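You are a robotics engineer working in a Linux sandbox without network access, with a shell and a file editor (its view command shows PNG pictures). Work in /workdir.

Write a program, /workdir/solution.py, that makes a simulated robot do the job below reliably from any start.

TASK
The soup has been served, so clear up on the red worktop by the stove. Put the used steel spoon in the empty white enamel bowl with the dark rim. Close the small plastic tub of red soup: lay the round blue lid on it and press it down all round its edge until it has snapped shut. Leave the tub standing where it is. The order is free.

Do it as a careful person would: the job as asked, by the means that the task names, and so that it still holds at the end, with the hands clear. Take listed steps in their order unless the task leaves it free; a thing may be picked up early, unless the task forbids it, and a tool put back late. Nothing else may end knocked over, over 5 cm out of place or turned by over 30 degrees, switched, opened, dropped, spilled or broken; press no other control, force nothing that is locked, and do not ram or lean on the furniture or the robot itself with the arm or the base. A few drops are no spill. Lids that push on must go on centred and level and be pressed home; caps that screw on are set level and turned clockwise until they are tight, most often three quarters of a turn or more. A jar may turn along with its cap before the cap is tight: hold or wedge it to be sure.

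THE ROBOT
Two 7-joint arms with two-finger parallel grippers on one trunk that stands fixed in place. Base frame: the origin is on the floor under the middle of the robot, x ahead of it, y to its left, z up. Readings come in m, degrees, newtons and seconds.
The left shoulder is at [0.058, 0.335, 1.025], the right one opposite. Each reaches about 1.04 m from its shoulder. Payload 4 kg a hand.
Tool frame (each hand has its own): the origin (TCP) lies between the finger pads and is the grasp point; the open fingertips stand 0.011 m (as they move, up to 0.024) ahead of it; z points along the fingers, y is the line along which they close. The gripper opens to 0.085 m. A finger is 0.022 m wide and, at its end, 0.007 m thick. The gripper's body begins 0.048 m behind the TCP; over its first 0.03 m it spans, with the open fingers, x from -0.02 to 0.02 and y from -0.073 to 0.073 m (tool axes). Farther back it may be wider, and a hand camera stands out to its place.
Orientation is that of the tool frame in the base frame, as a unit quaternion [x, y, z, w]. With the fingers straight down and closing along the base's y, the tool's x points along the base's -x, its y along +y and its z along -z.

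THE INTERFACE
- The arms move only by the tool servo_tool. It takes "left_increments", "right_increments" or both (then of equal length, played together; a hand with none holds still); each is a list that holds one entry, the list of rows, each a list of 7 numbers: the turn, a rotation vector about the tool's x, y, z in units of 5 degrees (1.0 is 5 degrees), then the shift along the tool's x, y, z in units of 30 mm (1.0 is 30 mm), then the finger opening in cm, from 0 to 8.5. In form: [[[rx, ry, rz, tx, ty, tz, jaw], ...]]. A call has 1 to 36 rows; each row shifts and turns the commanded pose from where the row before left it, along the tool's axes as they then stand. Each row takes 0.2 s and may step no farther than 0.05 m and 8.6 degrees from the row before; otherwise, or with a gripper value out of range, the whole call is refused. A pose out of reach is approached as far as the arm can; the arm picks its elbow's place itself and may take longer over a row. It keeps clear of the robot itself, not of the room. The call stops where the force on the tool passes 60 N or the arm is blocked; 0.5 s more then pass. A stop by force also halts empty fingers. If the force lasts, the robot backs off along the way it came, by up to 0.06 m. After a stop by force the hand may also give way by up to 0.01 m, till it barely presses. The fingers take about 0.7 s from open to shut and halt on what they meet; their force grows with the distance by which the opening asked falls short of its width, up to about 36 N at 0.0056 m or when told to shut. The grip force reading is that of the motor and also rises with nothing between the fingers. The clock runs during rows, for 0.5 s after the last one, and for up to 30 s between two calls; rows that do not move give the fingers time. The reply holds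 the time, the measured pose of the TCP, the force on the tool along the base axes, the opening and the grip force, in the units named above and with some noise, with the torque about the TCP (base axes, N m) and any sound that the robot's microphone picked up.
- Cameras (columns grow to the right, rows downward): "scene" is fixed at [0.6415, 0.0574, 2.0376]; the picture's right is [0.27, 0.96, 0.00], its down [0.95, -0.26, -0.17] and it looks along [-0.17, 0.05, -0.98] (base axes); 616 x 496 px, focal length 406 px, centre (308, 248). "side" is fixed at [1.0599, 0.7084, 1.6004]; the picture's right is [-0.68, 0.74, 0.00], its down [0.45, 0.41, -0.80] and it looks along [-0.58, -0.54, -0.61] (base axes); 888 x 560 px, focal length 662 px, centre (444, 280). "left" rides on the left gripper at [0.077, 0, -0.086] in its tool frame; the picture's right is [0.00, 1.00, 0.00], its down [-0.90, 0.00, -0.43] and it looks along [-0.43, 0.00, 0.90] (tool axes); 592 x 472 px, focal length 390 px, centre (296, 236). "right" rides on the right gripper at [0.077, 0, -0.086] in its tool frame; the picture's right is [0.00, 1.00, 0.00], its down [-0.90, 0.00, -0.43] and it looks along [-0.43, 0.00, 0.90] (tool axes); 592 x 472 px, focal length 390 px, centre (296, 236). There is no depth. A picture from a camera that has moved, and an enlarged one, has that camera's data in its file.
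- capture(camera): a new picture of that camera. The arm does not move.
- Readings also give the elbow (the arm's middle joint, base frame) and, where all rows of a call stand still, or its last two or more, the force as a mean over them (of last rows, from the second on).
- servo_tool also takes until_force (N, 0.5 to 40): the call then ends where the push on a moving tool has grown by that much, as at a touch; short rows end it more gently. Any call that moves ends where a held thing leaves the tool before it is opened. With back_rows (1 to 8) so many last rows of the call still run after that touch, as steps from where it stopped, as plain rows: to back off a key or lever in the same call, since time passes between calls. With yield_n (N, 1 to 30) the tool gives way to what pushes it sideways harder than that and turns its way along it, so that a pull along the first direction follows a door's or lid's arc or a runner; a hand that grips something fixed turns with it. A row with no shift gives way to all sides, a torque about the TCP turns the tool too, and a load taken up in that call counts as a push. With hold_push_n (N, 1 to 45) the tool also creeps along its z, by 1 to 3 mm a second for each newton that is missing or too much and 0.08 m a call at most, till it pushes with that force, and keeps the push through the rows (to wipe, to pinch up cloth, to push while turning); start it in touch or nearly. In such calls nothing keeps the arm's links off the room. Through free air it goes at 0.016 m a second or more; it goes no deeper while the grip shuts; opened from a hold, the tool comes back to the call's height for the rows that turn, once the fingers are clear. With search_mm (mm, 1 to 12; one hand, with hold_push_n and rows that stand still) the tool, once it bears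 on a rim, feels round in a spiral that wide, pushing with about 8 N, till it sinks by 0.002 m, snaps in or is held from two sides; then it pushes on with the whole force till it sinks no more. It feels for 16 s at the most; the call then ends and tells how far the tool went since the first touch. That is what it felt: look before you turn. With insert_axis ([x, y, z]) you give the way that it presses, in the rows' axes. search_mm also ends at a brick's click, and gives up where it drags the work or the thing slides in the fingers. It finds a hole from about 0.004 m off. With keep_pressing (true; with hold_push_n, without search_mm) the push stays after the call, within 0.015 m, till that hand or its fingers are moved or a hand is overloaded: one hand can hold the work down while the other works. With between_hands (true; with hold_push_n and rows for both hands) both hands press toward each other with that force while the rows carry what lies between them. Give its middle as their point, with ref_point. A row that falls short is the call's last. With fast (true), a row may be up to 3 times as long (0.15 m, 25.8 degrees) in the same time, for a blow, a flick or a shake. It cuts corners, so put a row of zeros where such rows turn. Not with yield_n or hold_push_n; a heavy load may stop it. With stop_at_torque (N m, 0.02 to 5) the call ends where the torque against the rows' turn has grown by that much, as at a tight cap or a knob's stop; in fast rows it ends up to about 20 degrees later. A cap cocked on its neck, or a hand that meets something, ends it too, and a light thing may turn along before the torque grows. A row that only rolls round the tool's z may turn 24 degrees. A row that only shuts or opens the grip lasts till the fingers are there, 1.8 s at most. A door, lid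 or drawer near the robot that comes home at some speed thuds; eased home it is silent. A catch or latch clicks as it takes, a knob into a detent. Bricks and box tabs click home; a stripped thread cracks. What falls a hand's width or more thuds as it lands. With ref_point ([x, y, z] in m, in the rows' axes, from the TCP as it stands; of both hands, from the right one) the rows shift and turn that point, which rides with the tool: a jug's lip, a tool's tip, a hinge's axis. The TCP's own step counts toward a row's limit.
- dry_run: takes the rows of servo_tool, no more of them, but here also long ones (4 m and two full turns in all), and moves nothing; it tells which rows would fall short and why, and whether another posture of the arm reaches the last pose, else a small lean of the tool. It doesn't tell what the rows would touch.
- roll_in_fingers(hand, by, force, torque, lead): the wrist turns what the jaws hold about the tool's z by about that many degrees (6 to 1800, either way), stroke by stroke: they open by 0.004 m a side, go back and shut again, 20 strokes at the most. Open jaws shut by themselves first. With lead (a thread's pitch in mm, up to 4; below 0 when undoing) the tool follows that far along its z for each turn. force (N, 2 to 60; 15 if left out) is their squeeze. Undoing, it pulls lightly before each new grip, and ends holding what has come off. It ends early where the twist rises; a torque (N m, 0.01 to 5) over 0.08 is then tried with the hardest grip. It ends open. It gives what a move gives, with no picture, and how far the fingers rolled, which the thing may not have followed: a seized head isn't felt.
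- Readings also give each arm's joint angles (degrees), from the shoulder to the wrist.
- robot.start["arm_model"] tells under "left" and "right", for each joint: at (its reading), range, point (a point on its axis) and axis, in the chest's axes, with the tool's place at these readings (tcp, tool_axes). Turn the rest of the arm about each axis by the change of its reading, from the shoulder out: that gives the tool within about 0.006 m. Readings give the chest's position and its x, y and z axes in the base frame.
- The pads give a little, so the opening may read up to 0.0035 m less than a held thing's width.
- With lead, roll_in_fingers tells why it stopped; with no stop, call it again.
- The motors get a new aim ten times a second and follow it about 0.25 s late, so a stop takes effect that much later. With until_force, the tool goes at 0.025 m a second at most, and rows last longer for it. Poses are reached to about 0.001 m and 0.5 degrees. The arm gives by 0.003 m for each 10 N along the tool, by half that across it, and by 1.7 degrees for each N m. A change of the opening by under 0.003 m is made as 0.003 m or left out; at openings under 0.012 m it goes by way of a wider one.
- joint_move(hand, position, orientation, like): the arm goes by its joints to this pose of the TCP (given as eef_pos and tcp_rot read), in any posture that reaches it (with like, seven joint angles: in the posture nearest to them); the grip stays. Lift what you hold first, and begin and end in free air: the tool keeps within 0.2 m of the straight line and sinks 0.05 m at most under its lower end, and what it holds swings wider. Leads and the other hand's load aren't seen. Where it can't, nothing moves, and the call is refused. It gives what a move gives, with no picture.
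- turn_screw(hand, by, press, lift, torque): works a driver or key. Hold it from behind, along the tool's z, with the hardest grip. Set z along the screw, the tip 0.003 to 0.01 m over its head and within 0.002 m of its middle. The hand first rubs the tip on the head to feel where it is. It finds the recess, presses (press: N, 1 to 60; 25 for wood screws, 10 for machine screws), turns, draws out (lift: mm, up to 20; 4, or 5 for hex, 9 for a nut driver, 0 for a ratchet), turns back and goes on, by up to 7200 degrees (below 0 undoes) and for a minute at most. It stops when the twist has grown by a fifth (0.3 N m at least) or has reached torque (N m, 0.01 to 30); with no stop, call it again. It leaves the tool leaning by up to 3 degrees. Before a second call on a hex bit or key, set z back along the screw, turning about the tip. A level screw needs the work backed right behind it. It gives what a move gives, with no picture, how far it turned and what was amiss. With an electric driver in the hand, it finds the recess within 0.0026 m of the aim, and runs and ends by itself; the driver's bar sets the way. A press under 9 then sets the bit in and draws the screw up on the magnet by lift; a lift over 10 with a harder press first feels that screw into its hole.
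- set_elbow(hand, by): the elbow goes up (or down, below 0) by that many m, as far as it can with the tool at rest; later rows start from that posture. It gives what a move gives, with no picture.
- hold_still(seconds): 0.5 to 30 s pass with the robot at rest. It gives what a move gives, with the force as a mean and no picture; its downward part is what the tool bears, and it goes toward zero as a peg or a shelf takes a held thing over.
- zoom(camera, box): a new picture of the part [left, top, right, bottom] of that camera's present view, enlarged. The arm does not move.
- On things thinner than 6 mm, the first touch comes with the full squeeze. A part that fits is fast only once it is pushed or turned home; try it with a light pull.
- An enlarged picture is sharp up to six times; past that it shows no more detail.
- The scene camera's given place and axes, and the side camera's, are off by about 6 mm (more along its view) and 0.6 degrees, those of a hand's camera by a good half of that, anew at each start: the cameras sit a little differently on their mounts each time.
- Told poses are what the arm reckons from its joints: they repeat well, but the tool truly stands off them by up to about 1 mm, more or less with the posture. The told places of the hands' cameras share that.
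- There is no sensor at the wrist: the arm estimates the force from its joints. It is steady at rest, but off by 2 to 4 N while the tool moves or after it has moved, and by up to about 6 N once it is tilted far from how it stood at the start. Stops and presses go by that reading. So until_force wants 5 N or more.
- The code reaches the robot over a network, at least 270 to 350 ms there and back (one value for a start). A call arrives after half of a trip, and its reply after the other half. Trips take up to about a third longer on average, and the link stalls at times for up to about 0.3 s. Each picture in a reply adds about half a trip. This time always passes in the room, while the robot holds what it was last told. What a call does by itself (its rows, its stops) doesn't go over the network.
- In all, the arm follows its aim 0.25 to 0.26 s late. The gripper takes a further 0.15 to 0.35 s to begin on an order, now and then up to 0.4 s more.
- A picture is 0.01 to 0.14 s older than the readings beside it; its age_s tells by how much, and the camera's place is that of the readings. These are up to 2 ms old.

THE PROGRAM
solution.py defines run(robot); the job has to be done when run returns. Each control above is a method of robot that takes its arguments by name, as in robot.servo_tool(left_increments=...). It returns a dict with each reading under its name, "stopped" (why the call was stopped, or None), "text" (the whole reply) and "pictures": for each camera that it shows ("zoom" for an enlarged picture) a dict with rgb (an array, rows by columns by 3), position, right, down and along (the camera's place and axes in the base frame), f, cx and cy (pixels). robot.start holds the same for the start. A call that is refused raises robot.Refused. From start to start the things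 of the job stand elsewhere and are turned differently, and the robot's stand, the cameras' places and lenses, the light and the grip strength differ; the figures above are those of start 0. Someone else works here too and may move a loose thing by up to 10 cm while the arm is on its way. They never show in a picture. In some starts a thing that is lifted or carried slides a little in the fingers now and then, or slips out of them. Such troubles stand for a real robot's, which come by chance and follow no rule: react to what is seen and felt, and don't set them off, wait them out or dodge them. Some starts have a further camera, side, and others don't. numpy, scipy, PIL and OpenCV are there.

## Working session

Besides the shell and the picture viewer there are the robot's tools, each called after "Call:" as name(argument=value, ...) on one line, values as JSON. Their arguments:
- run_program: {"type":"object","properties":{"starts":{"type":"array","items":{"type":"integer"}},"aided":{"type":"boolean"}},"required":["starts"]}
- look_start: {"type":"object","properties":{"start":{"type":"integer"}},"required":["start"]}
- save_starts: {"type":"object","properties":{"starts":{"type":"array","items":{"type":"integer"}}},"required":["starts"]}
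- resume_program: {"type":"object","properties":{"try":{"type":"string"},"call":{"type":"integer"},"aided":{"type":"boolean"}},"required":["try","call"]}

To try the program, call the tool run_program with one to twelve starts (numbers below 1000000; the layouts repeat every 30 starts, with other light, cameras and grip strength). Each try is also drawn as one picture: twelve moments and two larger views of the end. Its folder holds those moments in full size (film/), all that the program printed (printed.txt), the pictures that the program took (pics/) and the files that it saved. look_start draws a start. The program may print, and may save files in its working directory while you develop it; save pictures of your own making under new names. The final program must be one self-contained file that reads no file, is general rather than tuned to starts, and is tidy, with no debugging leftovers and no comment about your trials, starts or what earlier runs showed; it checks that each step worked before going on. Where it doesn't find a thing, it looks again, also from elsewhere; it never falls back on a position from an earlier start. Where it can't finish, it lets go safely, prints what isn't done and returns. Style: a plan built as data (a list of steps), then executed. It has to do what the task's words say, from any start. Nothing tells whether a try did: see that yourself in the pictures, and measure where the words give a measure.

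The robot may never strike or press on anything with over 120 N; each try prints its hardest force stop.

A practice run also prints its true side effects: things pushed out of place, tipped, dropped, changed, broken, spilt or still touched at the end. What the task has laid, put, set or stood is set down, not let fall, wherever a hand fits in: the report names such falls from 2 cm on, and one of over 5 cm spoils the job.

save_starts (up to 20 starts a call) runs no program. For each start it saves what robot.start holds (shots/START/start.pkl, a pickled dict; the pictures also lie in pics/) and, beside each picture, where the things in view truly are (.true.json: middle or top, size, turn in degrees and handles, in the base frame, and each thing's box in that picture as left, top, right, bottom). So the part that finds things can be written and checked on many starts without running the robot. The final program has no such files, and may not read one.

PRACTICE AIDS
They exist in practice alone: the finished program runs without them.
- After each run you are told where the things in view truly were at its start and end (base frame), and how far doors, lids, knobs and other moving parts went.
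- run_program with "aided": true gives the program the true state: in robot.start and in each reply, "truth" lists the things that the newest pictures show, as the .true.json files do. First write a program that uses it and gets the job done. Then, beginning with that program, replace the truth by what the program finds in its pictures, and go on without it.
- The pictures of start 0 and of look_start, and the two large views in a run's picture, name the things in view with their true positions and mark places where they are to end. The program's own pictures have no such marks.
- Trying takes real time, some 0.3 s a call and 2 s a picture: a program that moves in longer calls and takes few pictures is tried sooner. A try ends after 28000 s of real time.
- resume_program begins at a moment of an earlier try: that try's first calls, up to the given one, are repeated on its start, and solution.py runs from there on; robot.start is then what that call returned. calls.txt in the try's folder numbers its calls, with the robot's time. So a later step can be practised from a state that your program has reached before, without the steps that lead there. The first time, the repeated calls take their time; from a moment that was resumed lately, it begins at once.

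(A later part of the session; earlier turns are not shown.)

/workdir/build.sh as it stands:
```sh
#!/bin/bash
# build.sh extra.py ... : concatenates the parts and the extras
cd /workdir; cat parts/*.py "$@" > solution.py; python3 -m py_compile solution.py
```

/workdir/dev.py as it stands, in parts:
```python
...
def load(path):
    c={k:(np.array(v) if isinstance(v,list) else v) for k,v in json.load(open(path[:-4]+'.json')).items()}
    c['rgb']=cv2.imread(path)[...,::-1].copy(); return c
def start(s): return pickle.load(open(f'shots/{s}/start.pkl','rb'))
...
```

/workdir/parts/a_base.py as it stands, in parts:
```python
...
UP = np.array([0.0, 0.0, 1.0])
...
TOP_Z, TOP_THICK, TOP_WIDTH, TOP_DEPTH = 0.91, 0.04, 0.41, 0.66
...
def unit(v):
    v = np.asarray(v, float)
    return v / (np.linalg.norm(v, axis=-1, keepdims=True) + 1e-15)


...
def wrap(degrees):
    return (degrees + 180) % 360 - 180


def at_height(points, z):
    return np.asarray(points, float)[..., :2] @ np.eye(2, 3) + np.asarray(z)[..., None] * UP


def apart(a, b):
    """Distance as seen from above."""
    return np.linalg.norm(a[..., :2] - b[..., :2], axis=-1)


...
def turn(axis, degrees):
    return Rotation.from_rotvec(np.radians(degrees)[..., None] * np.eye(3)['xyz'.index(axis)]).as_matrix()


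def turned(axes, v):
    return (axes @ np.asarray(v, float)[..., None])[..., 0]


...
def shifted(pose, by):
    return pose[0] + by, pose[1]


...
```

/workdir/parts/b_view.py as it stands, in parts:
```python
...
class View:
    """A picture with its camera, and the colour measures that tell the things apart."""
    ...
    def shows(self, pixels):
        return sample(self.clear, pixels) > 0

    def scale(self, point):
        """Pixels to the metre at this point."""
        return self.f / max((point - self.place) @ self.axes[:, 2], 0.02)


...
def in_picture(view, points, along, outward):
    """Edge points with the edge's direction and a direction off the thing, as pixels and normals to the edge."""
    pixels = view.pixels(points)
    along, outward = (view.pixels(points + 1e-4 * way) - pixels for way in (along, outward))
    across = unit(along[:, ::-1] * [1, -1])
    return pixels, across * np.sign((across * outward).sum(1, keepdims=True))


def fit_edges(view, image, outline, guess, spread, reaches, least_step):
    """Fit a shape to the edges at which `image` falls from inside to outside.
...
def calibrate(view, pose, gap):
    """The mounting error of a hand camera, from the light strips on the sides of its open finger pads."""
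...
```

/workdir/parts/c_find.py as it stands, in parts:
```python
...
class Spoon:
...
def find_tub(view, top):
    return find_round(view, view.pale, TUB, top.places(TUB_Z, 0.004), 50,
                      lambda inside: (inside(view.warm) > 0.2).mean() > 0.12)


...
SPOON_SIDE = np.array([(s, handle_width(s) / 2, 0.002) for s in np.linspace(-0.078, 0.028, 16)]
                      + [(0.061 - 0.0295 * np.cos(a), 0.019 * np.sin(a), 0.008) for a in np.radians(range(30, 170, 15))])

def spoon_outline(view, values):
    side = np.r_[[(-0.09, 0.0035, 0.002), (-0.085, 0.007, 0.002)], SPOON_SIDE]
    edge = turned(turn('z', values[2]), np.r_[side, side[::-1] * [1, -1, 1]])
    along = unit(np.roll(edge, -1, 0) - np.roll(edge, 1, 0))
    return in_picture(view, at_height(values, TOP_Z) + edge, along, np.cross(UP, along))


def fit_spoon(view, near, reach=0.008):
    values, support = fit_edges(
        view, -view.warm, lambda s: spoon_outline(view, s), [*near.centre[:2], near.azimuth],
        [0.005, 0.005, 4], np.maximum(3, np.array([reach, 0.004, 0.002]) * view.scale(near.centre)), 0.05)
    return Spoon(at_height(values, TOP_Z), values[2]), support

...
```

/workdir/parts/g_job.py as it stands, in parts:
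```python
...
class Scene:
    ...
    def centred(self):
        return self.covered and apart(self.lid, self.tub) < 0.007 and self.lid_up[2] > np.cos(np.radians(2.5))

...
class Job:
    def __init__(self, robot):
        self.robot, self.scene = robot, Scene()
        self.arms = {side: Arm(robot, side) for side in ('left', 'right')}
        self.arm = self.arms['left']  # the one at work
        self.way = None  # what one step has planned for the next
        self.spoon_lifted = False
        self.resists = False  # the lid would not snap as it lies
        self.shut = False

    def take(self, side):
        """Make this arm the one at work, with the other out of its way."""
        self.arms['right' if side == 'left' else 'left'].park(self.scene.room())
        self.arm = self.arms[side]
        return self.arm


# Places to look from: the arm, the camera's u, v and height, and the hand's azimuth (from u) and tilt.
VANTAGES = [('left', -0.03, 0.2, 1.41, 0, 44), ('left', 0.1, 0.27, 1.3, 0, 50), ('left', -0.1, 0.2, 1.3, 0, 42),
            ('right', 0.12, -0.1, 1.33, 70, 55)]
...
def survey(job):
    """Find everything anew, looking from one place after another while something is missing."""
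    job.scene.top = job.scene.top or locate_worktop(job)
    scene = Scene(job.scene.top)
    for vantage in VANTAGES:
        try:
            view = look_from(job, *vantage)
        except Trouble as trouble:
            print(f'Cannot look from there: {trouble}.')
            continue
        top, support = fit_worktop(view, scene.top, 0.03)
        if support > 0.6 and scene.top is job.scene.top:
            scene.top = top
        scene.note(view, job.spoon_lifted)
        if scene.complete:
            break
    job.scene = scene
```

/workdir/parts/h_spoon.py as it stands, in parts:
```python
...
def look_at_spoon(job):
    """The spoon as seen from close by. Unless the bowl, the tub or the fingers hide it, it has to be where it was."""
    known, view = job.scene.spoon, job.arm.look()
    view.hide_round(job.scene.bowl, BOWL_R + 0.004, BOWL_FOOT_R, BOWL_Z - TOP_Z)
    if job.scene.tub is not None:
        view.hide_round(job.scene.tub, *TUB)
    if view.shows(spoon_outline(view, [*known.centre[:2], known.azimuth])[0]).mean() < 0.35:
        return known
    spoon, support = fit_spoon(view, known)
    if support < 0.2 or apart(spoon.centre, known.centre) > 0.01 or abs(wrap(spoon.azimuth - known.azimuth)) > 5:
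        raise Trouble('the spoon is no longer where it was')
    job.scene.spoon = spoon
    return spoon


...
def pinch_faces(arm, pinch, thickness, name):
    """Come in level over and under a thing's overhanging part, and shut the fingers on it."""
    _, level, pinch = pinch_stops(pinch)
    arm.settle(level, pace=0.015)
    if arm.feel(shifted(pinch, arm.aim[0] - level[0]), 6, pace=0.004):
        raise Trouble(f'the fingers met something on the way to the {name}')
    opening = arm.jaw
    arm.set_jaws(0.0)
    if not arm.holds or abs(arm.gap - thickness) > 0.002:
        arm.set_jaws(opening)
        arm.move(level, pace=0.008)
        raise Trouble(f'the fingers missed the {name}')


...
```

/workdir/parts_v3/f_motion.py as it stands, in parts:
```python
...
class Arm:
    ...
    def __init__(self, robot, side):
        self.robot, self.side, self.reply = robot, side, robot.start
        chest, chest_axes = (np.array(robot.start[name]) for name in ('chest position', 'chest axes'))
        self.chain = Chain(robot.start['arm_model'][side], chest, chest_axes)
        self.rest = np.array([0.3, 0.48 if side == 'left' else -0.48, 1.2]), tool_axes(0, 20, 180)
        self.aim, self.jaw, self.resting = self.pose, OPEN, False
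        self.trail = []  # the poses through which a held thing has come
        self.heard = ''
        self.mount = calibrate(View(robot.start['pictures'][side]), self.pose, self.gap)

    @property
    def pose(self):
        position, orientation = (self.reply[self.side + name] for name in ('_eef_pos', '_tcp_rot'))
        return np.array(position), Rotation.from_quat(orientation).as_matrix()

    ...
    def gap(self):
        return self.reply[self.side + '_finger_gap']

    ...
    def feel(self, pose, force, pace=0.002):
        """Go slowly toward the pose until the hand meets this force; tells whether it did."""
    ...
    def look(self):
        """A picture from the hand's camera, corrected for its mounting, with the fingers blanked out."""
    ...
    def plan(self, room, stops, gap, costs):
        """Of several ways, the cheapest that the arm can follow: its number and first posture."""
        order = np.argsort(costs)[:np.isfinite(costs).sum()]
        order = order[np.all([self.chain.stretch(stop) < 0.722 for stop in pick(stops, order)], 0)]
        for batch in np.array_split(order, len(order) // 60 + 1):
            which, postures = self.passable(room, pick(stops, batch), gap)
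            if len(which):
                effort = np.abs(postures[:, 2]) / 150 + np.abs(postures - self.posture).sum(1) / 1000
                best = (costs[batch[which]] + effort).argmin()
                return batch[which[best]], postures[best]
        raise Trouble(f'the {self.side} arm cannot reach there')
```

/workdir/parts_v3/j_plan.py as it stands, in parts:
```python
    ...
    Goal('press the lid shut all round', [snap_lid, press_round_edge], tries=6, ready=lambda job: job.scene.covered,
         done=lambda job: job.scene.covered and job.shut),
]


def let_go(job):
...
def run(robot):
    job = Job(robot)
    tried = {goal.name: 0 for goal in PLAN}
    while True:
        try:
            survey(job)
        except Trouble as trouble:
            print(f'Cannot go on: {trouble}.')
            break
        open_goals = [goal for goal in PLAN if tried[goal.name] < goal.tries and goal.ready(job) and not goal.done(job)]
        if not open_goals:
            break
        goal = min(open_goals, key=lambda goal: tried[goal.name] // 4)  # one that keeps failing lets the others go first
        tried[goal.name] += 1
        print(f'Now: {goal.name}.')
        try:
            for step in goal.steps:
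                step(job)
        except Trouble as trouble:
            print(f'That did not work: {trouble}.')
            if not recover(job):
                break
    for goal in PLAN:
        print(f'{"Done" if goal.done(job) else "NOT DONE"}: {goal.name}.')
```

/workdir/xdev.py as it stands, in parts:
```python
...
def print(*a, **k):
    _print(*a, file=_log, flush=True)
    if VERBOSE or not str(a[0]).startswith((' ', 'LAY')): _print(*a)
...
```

View /workdir/tmp/m.png

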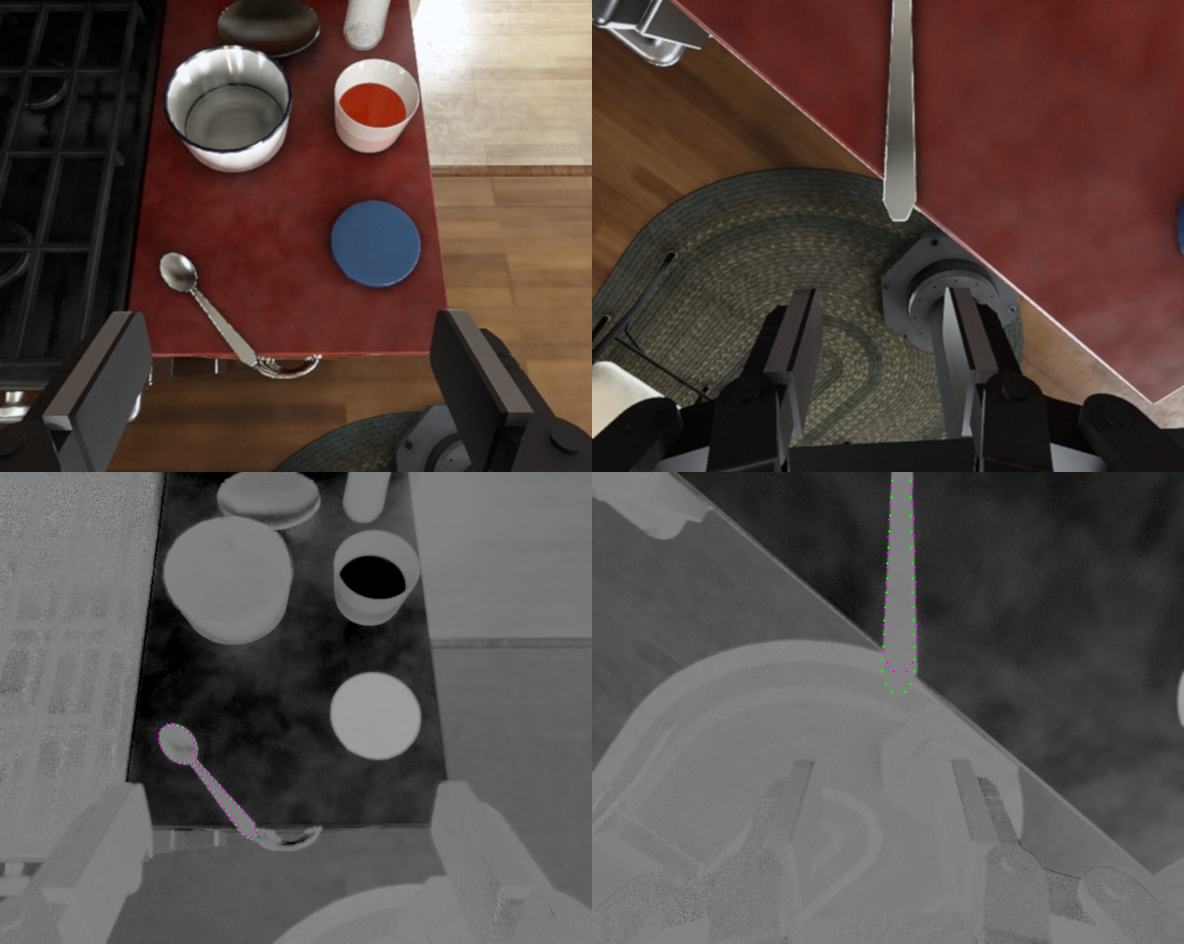

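```bash
cd /workdir && cp -r parts parts_v4 && python3 - <<'EOF'
def sub(f, a, b):
    s = open(f).read(); assert a in s, (f, a); open(f, 'w').write(s.replace(a, b))
sub('parts/c_find.py', """def spoon_outline(view, values):
    side = np.r_[[(-0.09, 0.0035, 0.002), (-0.085, 0.007, 0.002)], SPOON_SIDE]
    edge = turned(turn('z', values[2]), np.r_[side, side[::-1] * [1, -1, 1]])
    along = unit(np.roll(edge, -1, 0) - np.roll(edge, 1, 0))
    return in_picture(view, at_height(values, TOP_Z) + edge, along, np.cross(UP, along))


def fit_spoon(view, near, reach=0.008):
    values, support = fit_edges(
        view, -view.warm, lambda s: spoon_outline(view, s), [*near.centre[:2], near.azimuth],
        [0.005, 0.005, 4], np.maximum(3, np.array([reach, 0.004, 0.002]) * view.scale(near.centre)), 0.05)
""", '''def spoon_outline(view, centre, azimuth, blur=0.0):
    side = np.r_[[(-0.09, 0.0035, 0.002), (-0.085, 0.007, 0.002)], SPOON_SIDE] + [0, blur, 0]
    edge = turned(turn('z', azimuth), np.r_[side, side[::-1] * [1, -1, 1]])
    along = unit(np.roll(edge, -1, 0) - np.roll(edge, 1, 0))
    return in_picture(view, at_height(centre, TOP_Z) + edge, along, np.cross(UP, along))


def fit_spoon(view, near):
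    """Blur is fitted too: else a tapering handle that looks a little thick would seem shifted along itself."""
    values, support = fit_edges(
        view, -view.warm, lambda s: spoon_outline(view, s[:2], *s[2:]), [*near.centre[:2], near.azimuth, 0],
        [0.005, 0.005, 4, 0.001], np.maximum(3, np.array([0.008, 0.004, 0.002]) * view.scale(near.centre)), 0.05)
''')
sub('parts/h_spoon.py', "spoon_outline(view, [*known.centre[:2], known.azimuth])", "spoon_outline(view, known.centre, known.azimuth)")
sub('parts/h_spoon.py', "if arm.feel(shifted(pinch, arm.aim[0] - level[0]), 6, pace=0.004):", "if arm.feel(shifted(pinch, arm.aim[0] - level[0]), 8, pace=0.004):")
EOF
cat > t_sp2.py <<'EOF'
import glob, re, sys, types
def lib(d):
    g = {}; exec(''.join(open(f).read() for f in sorted(glob.glob(d + '/*.py'))), g); return types.SimpleNamespace(**g)
import dev, numpy as np
from scipy.spatial.transform import Rotation
A, B = lib('parts_v4'), lib('parts')
def pose_of(c):
    v = A.View(c); cam = np.array([[0, 1, 0], [-0.9, 0, -0.43], [-0.43, 0, 0.9]]).T
    R = v.axes @ Rotation.from_matrix(cam).as_matrix().T
    return v.place - R @ [0.077, 0, -0.086], R
rows = []
for d in sys.argv[1:]:
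    pics = sorted(f for f in glob.glob(d + '/pics/*.png') if '/000_' not in f)
    mounts = {s: A.calibrate(A.View(dev.load(f'{d}/pics/000_{s}.png')), pose_of(dev.load(f'{d}/pics/000_{s}.png')), 0.0853) for s in ('left', 'right')}
    k = -1; gap = {}; known = None; n = 0
    for line in open(d + '/log.txt'):
        m = re.match(r'  #\d+ \w+ ([lr]) t=.* gap ([\d.]+)', line)
        if m: gap[m[1]] = float(m[2])
        m = re.match(r'  #\d+ capture (\w+)', line)
        if m: k += 1; cam = m[1]; survey = False
        if 'fit_worktop' in line: survey = True
        m = re.search(r'fit_spoon -> \(Spoon\(centre=array\(\[(.*?)\]\), azimuth=np.float64\((.*?)\)\), ([\d.]+)', line)
        if not m: continue
        sp = A.Spoon(np.array([float(x) for x in m[1].split(',')]), float(m[2]))
        if survey: known = sp; continue
        if float(m[3]) < 0.1 or n > 8: continue
        n += 1
        c = dev.load(pics[k]); pose = pose_of(c); res = []
        for Lb in (A, B):
            arm = object.__new__(Lb.Arm); arm.side = cam; arm.mount = mounts[cam]
            arm.reply = {cam + '_eef_pos': pose[0], cam + '_tcp_rot': Rotation.from_matrix(pose[1]).as_quat(), cam + '_finger_gap': gap[cam[0]]}
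            arm.robot = types.SimpleNamespace(capture=lambda camera: {'pictures': {cam: c}})
            v = arm.look(); s, sup = Lb.fit_spoon(v, known)
            res += [*(1000 * (s.centre - known.centre) @ A.turn('z', known.azimuth))[:2], A.wrap(s.azimuth - known.azimuth), sup]
        vis = v.shows(B.spoon_outline(v, known.centre, known.azimuth)[0]).mean()
        rows.append(res + [vis])
        if max(abs(res[0]), abs(res[4])) > 4.5 or min(res[3], res[7]) < 0.45 or vis < 0.4: print(d, pics[k][-13:], np.round(res, 2), round(vis, 2))
R = np.array(rows); np.set_printoptions(suppress=True, precision=2)
print(len(R)); print('rms', np.sqrt((R ** 2).mean(0))); print('max', np.abs(R).max(0)); print('min', R.min(0))
EOF
python3 t_sp2.py runs/052_* runs/053_* runs/056_* runs/060_*
```

```text
runs/052_start162 /051_left.png [ 4.51 -0.84  0.48  0.61  2.89 -1.32  0.17  0.64] 1.0
runs/052_start173 013_right.png [ 3.5   2.17 -0.09  0.36 -0.    2.24 -0.89  0.82] 0.68
runs/052_start173 018_right.png [ 7.59  1.73 -0.82  0.77  0.32  1.82 -0.87  0.74] 0.61
runs/052_start176 013_right.png [ 1.5  -1.8   0.29  0.43  1.73 -2.32 -0.35  0.69] 0.5
runs/052_start176 /040_left.png [ 3.84 -0.13 -0.2   0.45  5.86  0.58  0.04  0.79] 1.0
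runs/052_start179 015_right.png [ 2.27  1.92 -0.3   0.54  2.33  2.09 -0.15  0.54] 0.39
runs/052_start179 019_right.png [1.75 2.44 0.03 0.56 1.63 2.44 0.03 0.56] 0.39
runs/053_start164 /040_left.png [ 0.1   0.74 -0.43  0.39  1.47  0.69 -0.36  0.5 ] 1.0
runs/053_start166 /016_left.png [ 0.76 -0.27 -3.18  0.11  0.29  4.44 -1.03  0.16] 0.79
runs/053_start181 /038_left.png [ 4.55  1.22 -0.41  0.75  4.75  1.45 -0.21  0.82] 1.0
runs/053_start184 /053_left.png [ 1.05  0.62  0.55  0.45  0.78 -0.04  0.35  0.59] 1.0
runs/053_start186 /012_left.png [ 5.36 -1.14 -0.3   0.61  1.25 -1.11 -0.43  0.69] 0.57
runs/056_start171 /039_left.png [6.31 1.91 0.12 0.66 6.79 2.17 0.3  0.77] 1.0
runs/056_start172 /085_left.png [4.99 1.02 0.35 0.77 4.66 1.21 0.47 0.77] 1.0
runs/056_start177 /037_left.png [ 5.48  1.83 -0.23  0.66  5.33  2.34 -0.05  0.79] 1.0
runs/060_start199 /037_left.png [1.38 0.69 0.37 0.27 2.13 0.2  0.14 0.32] 1.0
runs/060_start209 013_right.png [-1.52 -0.01 -0.37  0.33 -1.13  0.48  0.1   0.71] 0.5
runs/060_start209 018_right.png [-1.6   0.41 -0.    0.43 -1.24  0.66  0.16  0.51] 0.36
runs/060_start209 /038_left.png [ 1.63 -0.36 -0.28  0.43  1.79 -0.84 -0.35  0.48] 1.0
runs/060_start215 /103_left.png [ 2.67 -0.76 -0.18  0.46 -1.15 -0.88 -0.19  0.45] 1.0
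runs/060_start216 /012_left.png [11.07 -1.19 -0.21  0.64  0.64 -1.19 -0.39  0.66] 0.57
runs/060_start216 /024_left.png [10.88 -0.57 -0.62  0.64  0.43 -0.44 -0.66  0.66] 0.57
runs/060_start216 /036_left.png [11.06 -0.7  -0.39  0.64  0.95 -0.67 -0.44  0.61] 0.57
runs/060_start216 /048_left.png [10.58 -1.25 -0.49  0.64  0.6  -1.22 -0.61  0.66] 0.57
runs/060_start216 /202_left.png [11.06 -0.68 -0.32  0.64  0.85 -0.67 -0.52  0.61] 0.57
runs/060_start216 /212_left.png [10.67 -1.18 -0.36  0.64  1.53 -1.2  -0.61  0.61] 0.57
runs/060_start216 /222_left.png [10.77 -0.67 -0.32  0.64  1.33 -0.66 -0.45  0.61] 0.57
runs/060_start216 /232_left.png [10.34 -1.06 -0.2   0.64  0.29 -1.12 -0.47  0.61] 0.57
runs/060_start216 /242_left.png [10.94 -1.2  -0.28  0.64  0.84 -1.27 -0.52  0.61] 0.57
195
rms [3.05 1.23 0.38 0.78 1.74 1.34 0.32 0.85 0.84]
max [11.07  3.58  3.18  1.    6.79  4.44  1.08  1.    1.  ]
min [-3.28 -3.58 -3.18  0.11 -2.85 -3.46 -1.08  0.16  0.36]
```

```bash
cd /workdir && python3 - <<'EOF'
def sub(f, a, b):
    s = open(f).read(); assert a in s, (f, a); open(f, 'w').write(s.replace(a, b))
sub('parts/h_spoon.py', "apart(spoon.centre, known.centre) > 0.01 or", "apart(spoon.centre, known.centre) > 0.015 or")
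sub('parts/f_motion.py', """        self.heard = ''
""", """        self.heard = ''
        self.chance = 0.0  # how much chance has to say in the choice between ways
""")
sub('parts/f_motion.py', """        order = np.argsort(costs)[:np.isfinite(costs).sum()]
""", """        costs = costs - self.chance * np.random.gumbel(size=len(costs))
        order = np.argsort(costs)[:np.isfinite(costs).sum()]
""")
sub('parts/g_job.py', """        self.shut = False

""", '''        self.shut = False
        self.first_vantage = 0

    def vary(self, failed_rounds):
        """After a round of failed tries, look from elsewhere first and try other ways than just the cheapest."""
        self.first_vantage = failed_rounds % 3
        for arm in self.arms.values():
            arm.chance = 0.5 if failed_rounds else 0.0

''')
sub('parts/g_job.py', "    for vantage in VANTAGES:\n", "    for vantage in VANTAGES[job.first_vantage:] + VANTAGES[:job.first_vantage]:\n")
sub('parts/j_plan.py', """        goal = min(open_goals, key=lambda goal: tried[goal.name] // 4)  # one that keeps failing lets the others go first
""", """        goal = min(open_goals, key=lambda goal: tried[goal.name] // ROUND)
        job.vary(tried[goal.name] // ROUND)
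""")
sub('parts/j_plan.py', """         done=lambda job: job.scene.covered and job.shut),
]
""", """         done=lambda job: job.scene.covered and job.shut),
]
ROUND = 4  # after so many failed tries a goal lets the others go first
""")
EOF
grep -n "Now\|find_tub\|find_lid\|look_at_cover\|lid_in_hand\|snap" runs/060_start212/log.txt | cut -c1-200; awk '/Now: centre/{f=1} f' runs/060_start212/log.txt | grep "#" | head -24 | cut -c1-160
```

```text
13:    find_lid -> ([ 0.6033 -0.1374  0.92  ], [0. 0. 1.])
15:    find_tub -> [ 0.7415 -0.3258  0.98  ]
16:Now: put the spoon in the bowl.
53:    find_lid -> ([ 0.6033 -0.137   0.92  ], [0. 0. 1.])
55:    find_tub -> [ 0.7415 -0.3252  0.98  ]
88:    find_lid -> ([ 0.6034 -0.1371  0.92  ], [0. 0. 1.])
90:    find_tub -> [ 0.7417 -0.3254  0.98  ]
91:Now: lay the lid on the tub.
156:    find_lid -> ([ 0.5614 -0.1843  0.92  ], [0. 0. 1.])
158:    find_tub -> [ 0.7418 -0.3255  0.98  ]
159:Now: lay the lid on the tub.
189:    lid_in_hand -> [ 0.5981 -0.1467  1.0627]
202:    lid_in_hand -> [ 0.7264 -0.3464  1.0633]
216:    lid_in_hand -> [ 0.7263 -0.3467  1.0183]
243:    find_lid -> ([ 0.7453 -0.3314  0.9789], [-0.0034 -0.0127  0.9999])
245:    find_tub_under -> [ 0.7422 -0.325   0.98  ]
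246:Now: centre the lid.
253:    look_at_cover -> [ 0.7452 -0.3258  0.9849]
274:    find_lid -> ([ 0.7448 -0.3232  0.9785], [ 0.0005 -0.0107  0.9999])
276:    find_tub_under -> [ 0.7417 -0.317   0.98  ]
277:Now: press the lid shut all round.
284:    look_at_cover -> [ 0.7437 -0.3195  0.985 ]
286:  #137 servo_tool r t=358 [0.7441, -0.3205, 0.9991] F [-1.4, -0.7, 3.9] gap 0.0852 G 0.4 [ 20  40   4  75  49  52 -89] heard: snap stopped in row 24 (right hand): the force on the tool changed by 
328:    find_lid -> ([ 0.7462 -0.3232  0.9772], [ 0.0036 -0.01    0.9999])
330:    find_tub_under -> [ 0.7426 -0.3167  0.98  ]
  #116 joint_move l t=295 [0.2999, 0.4801, 1.2001] F [-0.8, 0.2, 0.6] gap 0.0852 G 0.0 [-46 -15   2  94 -14  87  47]
  #117 servo_tool r t=298 [0.3001, -0.4803, 1.1999] F [0.4, -0.5, -2.6] gap 0.0852 G 0.1 [ 70 -45  34  95  38 104 -24]
  #118 joint_move r t=304 [0.5365, -0.1233, 1.16] F [-0.9, 0.0, 0.0] gap 0.0852 G 0.1 [ 37   1  19  98 -12  42  77]
  #119 servo_tool r t=307 [0.7411, -0.3265, 1.0901] F [-0.5, -0.3, -0.8] gap 0.0852 G 0.0 [ -1  30  17  72 -44  55 122]
  #120 capture right 
  #121 servo_tool r t=310 [0.7411, -0.3268, 1.0904] F [-0.3, 0.1, -1.0] gap 0.0 G 20.7 [ -1  30  17  72 -44  55 122]
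  #122 servo_tool r t=312 [0.7385, -0.4096, 1.0178] F [0.5, -0.7, -0.8] gap 0.0 G 20.0 [-12  36  14  76 -51  53 138]
  #123 servo_tool r t=313 [0.7383, -0.4094, 1.0185] F [0.6, -0.8, -0.7] gap 0.0 G 19.8 [-12  36  14  76 -51  53 137]
  #124 servo_tool r t=316 [0.7379, -0.4094, 0.9835] F [-2.0, -0.3, 0.3] gap 0.0 G 20.1 [-13  37  12  79 -53  49 142]
  #125 servo_tool r t=319 [0.7382, -0.3938, 0.9905] F [0.5, -4.1, -2.4] gap 0.0 G 20.0 [-11  36  12  80 -52  48 140]
  #126 servo_tool r t=322 [0.7376, -0.4002, 1.0211] F [-0.9, -1.6, -2.4] gap 0.0 G 20.4 [-11  35  13  77 -50  52 136]
  #127 servo_tool r t=326 [0.5352, -0.1227, 1.1612] F [-0.1, -0.4, -1.8] gap 0.0 G 20.0 [ 31   1  12  98 -11  42  76]
  #128 joint_move r t=330 [0.2999, -0.4802, 1.1996] F [-0.3, -0.6, -2.2] gap 0.0 G 20.7 [ 15 -23  34  95   6  85  20]
  #129 joint_move l t=333 [0.553, 0.071, 1.2944] F [-1.9, 1.0, -0.8] gap 0.0852 G 0.0 [  4   8 -16  69 -17  64  27]
  #130 capture left 
  #131 joint_move l t=338 [0.2995, 0.4801, 1.2] F [-0.8, 1.0, 0.1] gap 0.0852 G 0.1 [-46 -15   2  94 -14  87  47]
  #132 servo_tool r t=340 [0.3001, -0.4797, 1.1999] F [0.8, -1.2, -0.6] gap 0.0852 G 0.1 [ 15 -23  35  95   6  85  21]
  #133 joint_move r t=347 [0.5399, -0.1194, 1.1594] F [1.2, -2.0, 1.1] gap 0.0852 G 0.0 [ 47  25  -2  70  46  89 -96]
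  #134 servo_tool r t=350 [0.7455, -0.3237, 1.0988] F [-0.2, -0.1, 1.0] gap 0.0852 G 0.0 [ 17  35   1  64  43  64 -75]
  #135 capture right 
  #136 servo_tool r t=352 [0.7441, -0.3191, 1.0141] F [-0.9, -1.8, 2.2] gap 0.0852 G 0.1 [ 19  39   2  74  48  54 -87]
  #137 servo_tool r t=358 [0.7441, -0.3205, 0.9991] F [-1.4, -0.7, 3.9] gap 0.0852 G 0.4 [ 20  40   4  75  49  52 -89] heard: snap stopped in row 24 (right hand
  #138 servo_tool r t=360 [0.7438, -0.3201, 1.017] F [-0.7, -1.7, -0.9] gap 0.0852 G 0.0 [ 19  39   3  73  47  54 -86]
  #139 servo_tool r t=361 [0.7366, -0.313, 1.0259] F [-0.4, -0.7, 0.3] gap 0.0852 G 0.1 [ 20  38   3  74  47  56 -86]
```

```bash
cd /workdir && cat > t_cov.py <<'EOF'
import glob, re, numpy as np
rows = []
for d in sorted(glob.glob('runs/04[9]*') + glob.glob('runs/05[0236]*') + glob.glob('runs/06*')):
    lid = tub = None; out = []
    for line in open(d + '/log.txt'):
        m = re.search(r'find_lid -> \(\[(.*?)\], \[(.*?)\]', line)
        if m: lid, up = (np.array(x.split(), float) for x in m.groups())
        m = re.search(r'find_tub(_under)? -> \[(.*?)\]', line)
        if m: tub = np.array(m[2].split(), float)
        if line.startswith(('Now: centre', 'Now: press', 'Done: press')):
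            rows.append((line[:9].replace('Now: ', '').strip(), 1000 * np.linalg.norm((lid - tub)[:2]), np.degrees(np.arccos(min(1, up[2] / np.linalg.norm(up)))), lid[2], d, tub))
for i, r in enumerate(rows):
    if r[0] == 'cent': print('%s apart %.1f tilt %.1f z %.4f -> tub shift %.1f' % (r[4], *r[1:4], 1000 * np.linalg.norm(rows[i + 1][5] - r[5])))
for k in ('pres', 'Done: pre'):
    R = np.array([r[1:4] for r in rows if r[0] == k]); print(k, len(R), np.percentile(R, [0, 50, 90, 100], axis=0).round(4).T)
EOF
python3 t_cov.py
```

```text
runs/049_start136 apart 4.5 tilt 4.8 z 0.9879 -> tub shift 1.4
runs/049_start139 apart 9.0 tilt 5.5 z 0.9796 -> tub shift 5.3
runs/049_start140 apart 4.8 tilt 5.3 z 0.9881 -> tub shift 1.4
runs/049_start144 apart 5.6 tilt 5.0 z 0.9825 -> tub shift 0.9
runs/050_start151 apart 2.0 tilt 3.7 z 0.9875 -> tub shift 4.1
runs/050_start152 apart 8.8 tilt 5.0 z 0.9809 -> tub shift 4.2
runs/050_start153 apart 6.3 tilt 6.1 z 0.9864 -> tub shift 1.0
runs/052_start160 apart 4.3 tilt 4.9 z 0.9844 -> tub shift 4.5
runs/052_start169 apart 16.8 tilt 7.3 z 0.9834 -> tub shift 1.6
runs/052_start173 apart 7.4 tilt 4.9 z 0.9806 -> tub shift 5.9
runs/052_start175 apart 3.3 tilt 3.7 z 0.9847 -> tub shift 3.2
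runs/052_start176 apart 6.3 tilt 5.7 z 0.9855 -> tub shift 0.2
runs/052_start179 apart 4.8 tilt 4.1 z 0.9858 -> tub shift 2.8
runs/052_start180 apart 4.4 tilt 4.6 z 0.9846 -> tub shift 1.0
runs/052_start185 apart 9.7 tilt 5.1 z 0.9818 -> tub shift 5.0
runs/053_start168 apart 6.6 tilt 4.7 z 0.9842 -> tub shift 7.2
runs/053_start181 apart 3.8 tilt 3.8 z 0.9853 -> tub shift 1.9
runs/053_start182 apart 7.9 tilt 4.4 z 0.9797 -> tub shift 4.9
runs/053_start183 apart 4.9 tilt 5.1 z 0.9879 -> tub shift 0.4
runs/056_start138 apart 8.4 tilt 5.4 z 0.9832 -> tub shift 7.8
runs/056_start145 apart 4.4 tilt 4.1 z 0.9859 -> tub shift 1.3
runs/056_start151 apart 4.7 tilt 5.4 z 0.9868 -> tub shift 2.0
runs/056_start171 apart 4.9 tilt 4.8 z 0.9866 -> tub shift 0.8
runs/056_start177 apart 5.1 tilt 5.8 z 0.9838 -> tub shift 1.1
runs/056_start190 apart 5.3 tilt 4.2 z 0.9847 -> tub shift 0.6
runs/056_start191 apart 2.5 tilt 4.2 z 0.9861 -> tub shift 1.8
runs/060_start194 apart 4.3 tilt 3.7 z 0.9859 -> tub shift 0.7
runs/060_start199 apart 7.0 tilt 4.9 z 0.9797 -> tub shift 2.2
runs/060_start199 apart 7.2 tilt 1.4 z 0.9786 -> tub shift 7.1
runs/060_start206 apart 5.5 tilt 5.6 z 0.9875 -> tub shift 2.1
runs/060_start210 apart 4.6 tilt 4.7 z 0.9856 -> tub shift 2.3
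runs/060_start212 apart 7.1 tilt 0.8 z 0.9789 -> tub shift 8.0
runs/060_start215 apart 11.1 tilt 5.0 z 0.9815 -> tub shift 5.1
runs/060_start216 apart 5.9 tilt 5.7 z 0.9834 -> tub shift 1.7
pres 71 [[0.2236 2.3324 5.0606 6.9318]
 [0.3002 1.216  1.6923 2.0631]
 [0.9785 0.9832 0.9858 0.9872]]
Done: pre 71 [[0.1414 2.3409 5.1894 7.4303]
 [0.3724 1.2504 1.8024 2.1161]
 [0.9772 0.9823 0.9847 0.9857]]
```

```bash
cd /workdir && sed -i 's/apart(self.lid, self.tub) < 0.007 and self.lid_up\[2\] > np.cos(np.radians(2.5))/apart(self.lid, self.tub) < 0.011 and self.lid_up[2] > np.cos(np.radians(2.9))/' parts/g_job.py && grep -n "2.9" parts/g_job.py && cat > x12.py <<'EOF'

_vary = Job.vary
_k = [None]
def _forced(s, n):
    if _k[0] is None: _k[0] = 1 + int(s.robot.start['pictures']['scene']['f']) % 2
    _vary(s, n + _k[0]); print('  vantage', s.first_vantage)
Job.vary = _forced
EOF
./build.sh xdev.py x12.py
```

```text
28:        return self.covered and apart(self.lid, self.tub) < 0.011 and self.lid_up[2] > np.cos(np.radians(2.9))
```

Call:
run_program(starts=[216,212,199,192,193,195,196,197,201,202])

```text
start 216: the program ran to its end; ended at 384 s after 159 calls; force stops 0; side effects: none; picture: runs/061_start216/film.png
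truly, at the start (base frame, m): spoon middle [0.754, 0.158, 0.914], turned -4.0 degrees; enamel bowl middle [0.915, -0.039, 0.953], turned 42.0 degrees; soup tub middle [0.791, -0.187, 0.945], turned 9.0 degrees
truly, at the end (base frame, m): spoon middle [0.883, -0.039, 0.967], turned 0.0 degrees; enamel bowl middle [0.915, -0.039, 0.953], turned 42.0 degrees; soup tub middle [0.792, -0.186, 0.945], turned 9.0 degrees; soup tub lid middle [0.792, -0.186, 0.978], turned -157.0 degrees; shaker cap middle [0.906, -0.305, 1.04], turned -135.0 degrees
truly, parts that move: front right burner knob turns from 0 (shut) to 170 (open) degrees: 0 at the start, 0 to 0 on the way, 0 at the end; stove-side top drawer slides from 0 (shut) to 410 (open) mm: 0 at the start, 0 to 0 on the way, 0 at the end; back right burner knob turns from 0 (shut) to 170 (open) degrees: 0 at the start, 0 to 0 on the way, 0 at the end; stove-side second drawer slides from 0 (shut) to 410 (open) mm: 0 at the start, 0 to 0 on the way, 0 at the end
Now: put the spoon in the bowl.
Now: lay the lid on the tub.
Now: centre the lid.
Now: press the lid shut all round.
Done: put the spoon in the bowl.
Done: lay the lid on the tub.
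Done: centre the lid.
Done: press the lid shut all round.

start 212: the program ran to its end; ended at 401 s after 161 calls; force stops 0; side effects: none; picture: runs/061_start212/film.png
truly, at the start (base frame, m): spoon middle [0.712, 0.077, 0.914], turned -105.0 degrees; enamel bowl middle [0.837, -0.116, 0.953], turned -14.0 degrees; soup tub middle [0.743, -0.327, 0.945], turned -113.0 degrees; soup tub lid middle [0.604, -0.137, 0.915], turned -135.0 degrees
truly, at the end (base frame, m): spoon middle [0.807, -0.105, 0.967], turned -20.0 degrees; enamel bowl middle [0.837, -0.116, 0.953], turned -14.0 degrees; soup tub middle [0.75, -0.326, 0.945], turned -112.0 degrees; soup tub lid middle [0.75, -0.326, 0.978], turned -125.0 degrees; shaker cap middle [0.848, -0.388, 1.04], turned -135.0 degrees
truly, parts that move: stove-side top drawer slides from 0 (shut) to 410 (open) mm: 0 at the start, 0 to 0 on the way, 0 at the end; front right burner knob turns from 0 (shut) to 170 (open) degrees: 0 at the start, 0 to 0 on the way, 0 at the end; back right burner knob turns from 0 (shut) to 170 (open) degrees: 0 at the start, 0 to 0 on the way, 0 at the end; stove-side second drawer slides from 0 (shut) to 410 (open) mm: 0 at the start, 0 to 0 on the way, 0 at the end
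Now: put the spoon in the bowl.
Now: lay the lid on the tub.
Now: centre the lid.
Now: press the lid shut all round.
Done: put the spoon in the bowl.
Done: lay the lid on the tub.
Done: centre the lid.
Done: press the lid shut all round.

start 199: the program ran to its end; ended at 397 s after 160 calls; force stops 0; side effects: none; picture: runs/061_start199/film.png
truly, at the start (base frame, m): spoon middle [0.776, 0.135, 0.914], turned 170.0 degrees; enamel bowl middle [0.95, -0.013, 0.953], turned -41.0 degrees; soup tub middle [0.83, -0.242, 0.945], turned 118.0 degrees
truly, at the end (base frame, m): spoon middle [0.917, -0.014, 0.967], turned 0.0 degrees; enamel bowl middle [0.95, -0.013, 0.953], turned -42.0 degrees; soup tub middle [0.833, -0.237, 0.945], turned 118.0 degrees; soup tub lid middle [0.833, -0.237, 0.978], turned -130.0 degrees; stove-side top drawer middle [0.796, -0.015, 0.768], slid to 0.0 (shut 0.0, open 0.41)
truly, parts that move: front right burner knob turns from 0 (shut) to 170 (open) degrees: 0 at the start, 0 to 0 on the way, 0 at the end; stove-side top drawer slides from 0 (shut) to 410 (open) mm: 0 at the start, 0 to 0 on the way, 0 at the end; back right burner knob turns from 0 (shut) to 170 (open) degrees: 0 at the start, 0 to 0 on the way, 0 at the end; stove-side second drawer slides from 0 (shut) to 410 (open) mm: 0 at the start, 0 to 0 on the way, 0 at the end; end wall cabinet door turns from 0 (shut) to 95 (open) degrees: 0 at the start, 0 to 0 on the way, 0 at the end
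Now: put the spoon in the bowl.
That did not work: the spoon is no longer where it was.
Now: put the spoon in the bowl.
Now: lay the lid on the tub.
Now: centre the lid.
Now: press the lid shut all round.
Done: put the spoon in the bowl.
Done: lay the lid on the tub.
Done: centre the lid.
Done: press the lid shut all round.

start 192: the program ran to its end; ended at 374 s after 158 calls; force stops 0; side effects: none; picture: runs/061_start192/film.png
truly, at the start (base frame, m): spoon middle [0.753, 0.047, 0.914], turned -51.0 degrees; enamel bowl middle [0.925, -0.055, 0.953], turned -135.0 degrees; soup tub middle [0.744, -0.212, 0.945], turned -141.0 degrees
truly, at the end (base frame, m): spoon middle [0.896, -0.055, 0.965], turned 0.0 degrees; enamel bowl middle [0.925, -0.055, 0.953], turned -135.0 degrees; soup tub middle [0.744, -0.21, 0.945], turned -141.0 degrees; soup tub lid middle [0.744, -0.21, 0.978], turned -151.0 degrees
truly, parts that move: stove-side top drawer slides from 0 (shut) to 410 (open) mm: 0 at the start, 0 to 0 on the way, 0 at the end; front right burner knob turns from 0 (shut) to 170 (open) degrees: 0 at the start, 0 to 0 on the way, 0 at the end; back right burner knob turns from 0 (shut) to 170 (open) degrees: 0 at the start, 0 to 0 on the way, 0 at the end; stove-side second drawer slides from 0 (shut) to 410 (open) mm: 0 at the start, 0 to 0 on the way, 0 at the end
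Now: put the spoon in the bowl.
Now: lay the lid on the tub.
Now: centre the lid.
Now: press the lid shut all round.
Done: put the spoon in the bowl.
Done: lay the lid on the tub.
Done: centre the lid.
Done: press the lid shut all round.

start 193: the program ran to its end; ended at 396 s after 171 calls; force stops 0; side effects: none; picture: runs/061_start193/film.png
truly, at the start (base frame, m): spoon middle [0.758, 0.115, 0.914], turned 47.0 degrees; enamel bowl middle [0.878, -0.02, 0.953], turned -34.0 degrees; soup tub middle [0.697, -0.211, 0.945], turned -79.0 degrees; soup tub lid middle [0.56, -0.076, 0.915], turned -135.0 degrees
truly, at the end (base frame, m): spoon middle [0.863, -0.012, 0.966], turned 4.0 degrees; enamel bowl middle [0.888, -0.018, 0.953], turned -37.0 degrees; soup tub middle [0.698, -0.21, 0.945], turned -79.0 degrees; soup tub lid middle [0.698, -0.21, 0.978], turned -147.0 degrees; shaker cap middle [0.804, -0.327, 1.04], turned -135.0 degrees; spoon rest middle [0.91, -0.221, 0.922], turned -135.0 degrees; stove-side top drawer middle [0.761, -0.05, 0.768], slid to 0.0 (shut 0.0, open 0.41); sugar shaker middle [0.804, -0.327, 0.977], turned -135.0 degrees
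truly, parts that move: front right burner knob turns from 0 (shut) to 170 (open) degrees: 0 at the start, 0 to 0 on the way, 0 at the end; stove-side top drawer slides from 0 (shut) to 410 (open) mm: 0 at the start, 0 to 0 on the way, 0 at the end; back right burner knob turns from 0 (shut) to 170 (open) degrees: 0 at the start, 0 to 0 on the way, 0 at the end; stove-side second drawer slides from 0 (shut) to 410 (open) mm: 0 at the start, 0 to 0 on the way, 0 at the end
Now: put the spoon in the bowl.
Now: lay the lid on the tub.
That did not work: the lid has slipped in the fingers.
Now: lay the lid on the tub.
Now: press the lid shut all round.
Done: put the spoon in the bowl.
Done: lay the lid on the tub.
Done: centre the lid.
Done: press the lid shut all round.

start 195: the program ran to its end; ended at 389 s after 158 calls; force stops 0; side effects: none; picture: runs/061_start195/film.png
truly, at the start (base frame, m): spoon middle [0.797, 0.083, 0.914], turned -30.0 degrees; enamel bowl middle [0.943, -0.087, 0.953], turned 59.0 degrees; soup tub middle [0.805, -0.24, 0.945], turned -85.0 degrees; soup tub lid middle [0.66, -0.123, 0.915], turned -135.0 degrees
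truly, at the end (base frame, m): spoon middle [0.916, -0.078, 0.965], turned -20.0 degrees; enamel bowl middle [0.943, -0.087, 0.953], turned 59.0 degrees; soup tub middle [0.806, -0.239, 0.945], turned -84.0 degrees; soup tub lid middle [0.806, -0.239, 0.978], turned -132.0 degrees
truly, parts that move: front right burner knob turns from 0 (shut) to 170 (open) degrees: 0 at the start, 0 to 0 on the way, 0 at the end; stove-side top drawer slides from 0 (shut) to 410 (open) mm: 0 at the start, 0 to 0 on the way, 0 at the end; back right burner knob turns from 0 (shut) to 170 (open) degrees: 0 at the start, 0 to 0 on the way, 0 at the end; stove-side second drawer slides from 0 (shut) to 410 (open) mm: 0 at the start, 0 to 0 on the way, 0 at the end; end wall cabinet door turns from 0 (shut) to 95 (open) degrees: 0 at the start, 0 to 0 on the way, 0 at the end
Now: put the spoon in the bowl.
Now: lay the lid on the tub.
Now: centre the lid.
Now: press the lid shut all round.
Done: put the spoon in the bowl.
Done: lay the lid on the tub.
Done: centre the lid.
Done: press the lid shut all round.

start 196: the program ran to its end; ended at 343 s after 142 calls; force stops 0; side effects: none; picture: runs/061_start196/film.png
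truly, at the start (base frame, m): spoon middle [0.737, 0.086, 0.914], turned 18.0 degrees; enamel bowl middle [0.838, -0.039, 0.953], turned -135.0 degrees; soup tub middle [0.764, -0.18, 0.945], turned -40.0 degrees; soup tub lid middle [0.566, -0.099, 0.915], turned -135.0 degrees
truly, at the end (base frame, m): spoon middle [0.808, -0.027, 0.967], turned -21.0 degrees; enamel bowl middle [0.838, -0.039, 0.953], turned -135.0 degrees; soup tub middle [0.765, -0.18, 0.945], turned -40.0 degrees; soup tub lid middle [0.765, -0.18, 0.978], turned -149.0 degrees; shaker cap middle [0.81, -0.35, 1.04], turned -135.0 degrees
truly, parts that move: front right burner knob turns from 0 (shut) to 170 (open) degrees: 0 at the start, 0 to 0 on the way, 0 at the end; stove-side top drawer slides from 0 (shut) to 410 (open) mm: 0 at the start, 0 to 0 on the way, 0 at the end; back right burner knob turns from 0 (shut) to 170 (open) degrees: 0 at the start, 0 to 0 on the way, 0 at the end; stove-side second drawer slides from 0 (shut) to 410 (open) mm: 0 at the start, 0 to 0 on the way, 0 at the end
Now: put the spoon in the bowl.
Now: lay the lid on the tub.
Now: press the lid shut all round.
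Done: put the spoon in the bowl.
Done: lay the lid on the tub.
Done: centre the lid.
Done: press the lid shut all round.

start 197: the program ran to its end; ended at 485 s after 201 calls; force stops 0; side effects: none; picture: runs/061_start197/film.png
truly, at the start (base frame, m): spoon middle [0.603, 0.13, 0.914], turned 169.0 degrees; enamel bowl middle [0.757, -0.028, 0.953], turned -135.0 degrees; soup tub middle [0.601, -0.182, 0.945], turned 162.0 degrees; soup tub lid middle [0.484, -0.088, 0.915], turned -135.0 degrees
truly, at the end (base frame, m): spoon middle [0.727, -0.019, 0.966], turned -21.0 degrees; enamel bowl middle [0.757, -0.028, 0.953], turned -135.0 degrees; soup tub middle [0.602, -0.182, 0.945], turned 163.0 degrees; soup tub lid middle [0.602, -0.182, 0.978], turned -155.0 degrees; shaker cap middle [0.728, -0.339, 1.04], turned -135.0 degrees
truly, parts that move: front right burner knob turns from 0 (shut) to 170 (open) degrees: 0 at the start, 0 to 0 on the way, 0 at the end; back right burner knob turns from 0 (shut) to 170 (open) degrees: 0 at the start, 0 to 0 on the way, 0 at the end; stove-side top drawer slides from 0 (shut) to 410 (open) mm: 0 at the start, 0 to 0 on the way, 0 at the end; stove-side second drawer slides from 0 (shut) to 410 (open) mm: 0 at the start, 0 to 0 on the way, 0 at the end
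Now: put the spoon in the bowl.
That did not work: the fingers missed the spoon.
Now: put the spoon in the bowl.
Now: lay the lid on the tub.
Now: centre the lid.
Now: press the lid shut all round.
Done: put the spoon in the bowl.
Done: lay the lid on the tub.
Done: centre the lid.
Done: press the lid shut all round.

start 201: the program ran to its end; ended at 297 s after 131 calls; force stops 0; side effects: none; picture: runs/061_start201/film.png
truly, at the start (base frame, m): spoon middle [0.725, 0.058, 0.914], turned 8.0 degrees; enamel bowl middle [0.896, -0.026, 0.953], turned -135.0 degrees; soup tub middle [0.769, -0.141, 0.945], turned -127.0 degrees; soup tub lid middle [0.624, -0.086, 0.915], turned -135.0 degrees
truly, at the end (base frame, m): spoon middle [0.865, -0.026, 0.966], turned 0.0 degrees; enamel bowl middle [0.896, -0.026, 0.953], turned -135.0 degrees; soup tub middle [0.772, -0.141, 0.945], turned -127.0 degrees; soup tub lid middle [0.772, -0.141, 0.978], turned -144.0 degrees; stove-side top drawer middle [0.761, -0.05, 0.768], slid to 0.0 (shut 0.0, open 0.41); shaker cap middle [0.868, -0.337, 1.04], turned -135.0 degrees
truly, parts that move: stove-side top drawer slides from 0 (shut) to 410 (open) mm: 0 at the start, 0 to 0 on the way, 0 at the end; front right burner knob turns from 0 (shut) to 170 (open) degrees: 0 at the start, 0 to 0 on the way, 0 at the end; back right burner knob turns from 0 (shut) to 170 (open) degrees: 0 at the start, 0 to 0 on the way, 0 at the end; stove-side second drawer slides from 0 (shut) to 410 (open) mm: 0 at the start, 0 to 0 on the way, 0 at the end
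Now: put the spoon in the bowl.
Now: lay the lid on the tub.
Now: press the lid shut all round.
Done: put the spoon in the bowl.
Done: lay the lid on the tub.
Done: centre the lid.
Done: press the lid shut all round.

start 202: the program ran to its end; ended at 461 s after 181 calls; force stops 0; side effects: none; picture: runs/061_start202/film.png
truly, at the start (base frame, m): spoon middle [0.754, 0.075, 0.914], turned -166.0 degrees; enamel bowl middle [0.923, -0.054, 0.953], turned -135.0 degrees; soup tub middle [0.759, -0.269, 0.945], turned 159.0 degrees; soup tub lid middle [0.651, -0.114, 0.915], turned -135.0 degrees
truly, at the end (base frame, m): spoon middle [0.892, -0.053, 0.966], turned 0.0 degrees; enamel bowl middle [0.923, -0.054, 0.953], turned -135.0 degrees; soup tub middle [0.762, -0.264, 0.945], turned 160.0 degrees; soup tub lid middle [0.762, -0.264, 0.978], turned -142.0 degrees
truly, parts that move: end wall cabinet door turns from 0 (shut) to 95 (open) degrees: 0 at the start, 0 to 0 on the way, 0 at the end; stove-side top drawer slides from 0 (shut) to 410 (open) mm: 0 at the start, 0 to 0 on the way, 0 at the end; front right burner knob turns from 0 (shut) to 170 (open) degrees: 0 at the start, 0 to 0 on the way, 0 at the end; back right burner knob turns from 0 (shut) to 170 (open) degrees: 0 at the start, 0 to 0 on the way, 0 at the end; stove-side second drawer slides from 0 (shut) to 410 (open) mm: 0 at the start, 0 to 0 on the way, 0 at the end
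Now: put the spoon in the bowl.
That did not work: the spoon is no longer where it was.
Now: put the spoon in the bowl.
Now: lay the lid on the tub.
Now: centre the lid.
Now: press the lid shut all round.
Done: put the spoon in the bowl.
Done: lay the lid on the tub.
Done: centre the lid.
Done: press the lid shut all round.
```

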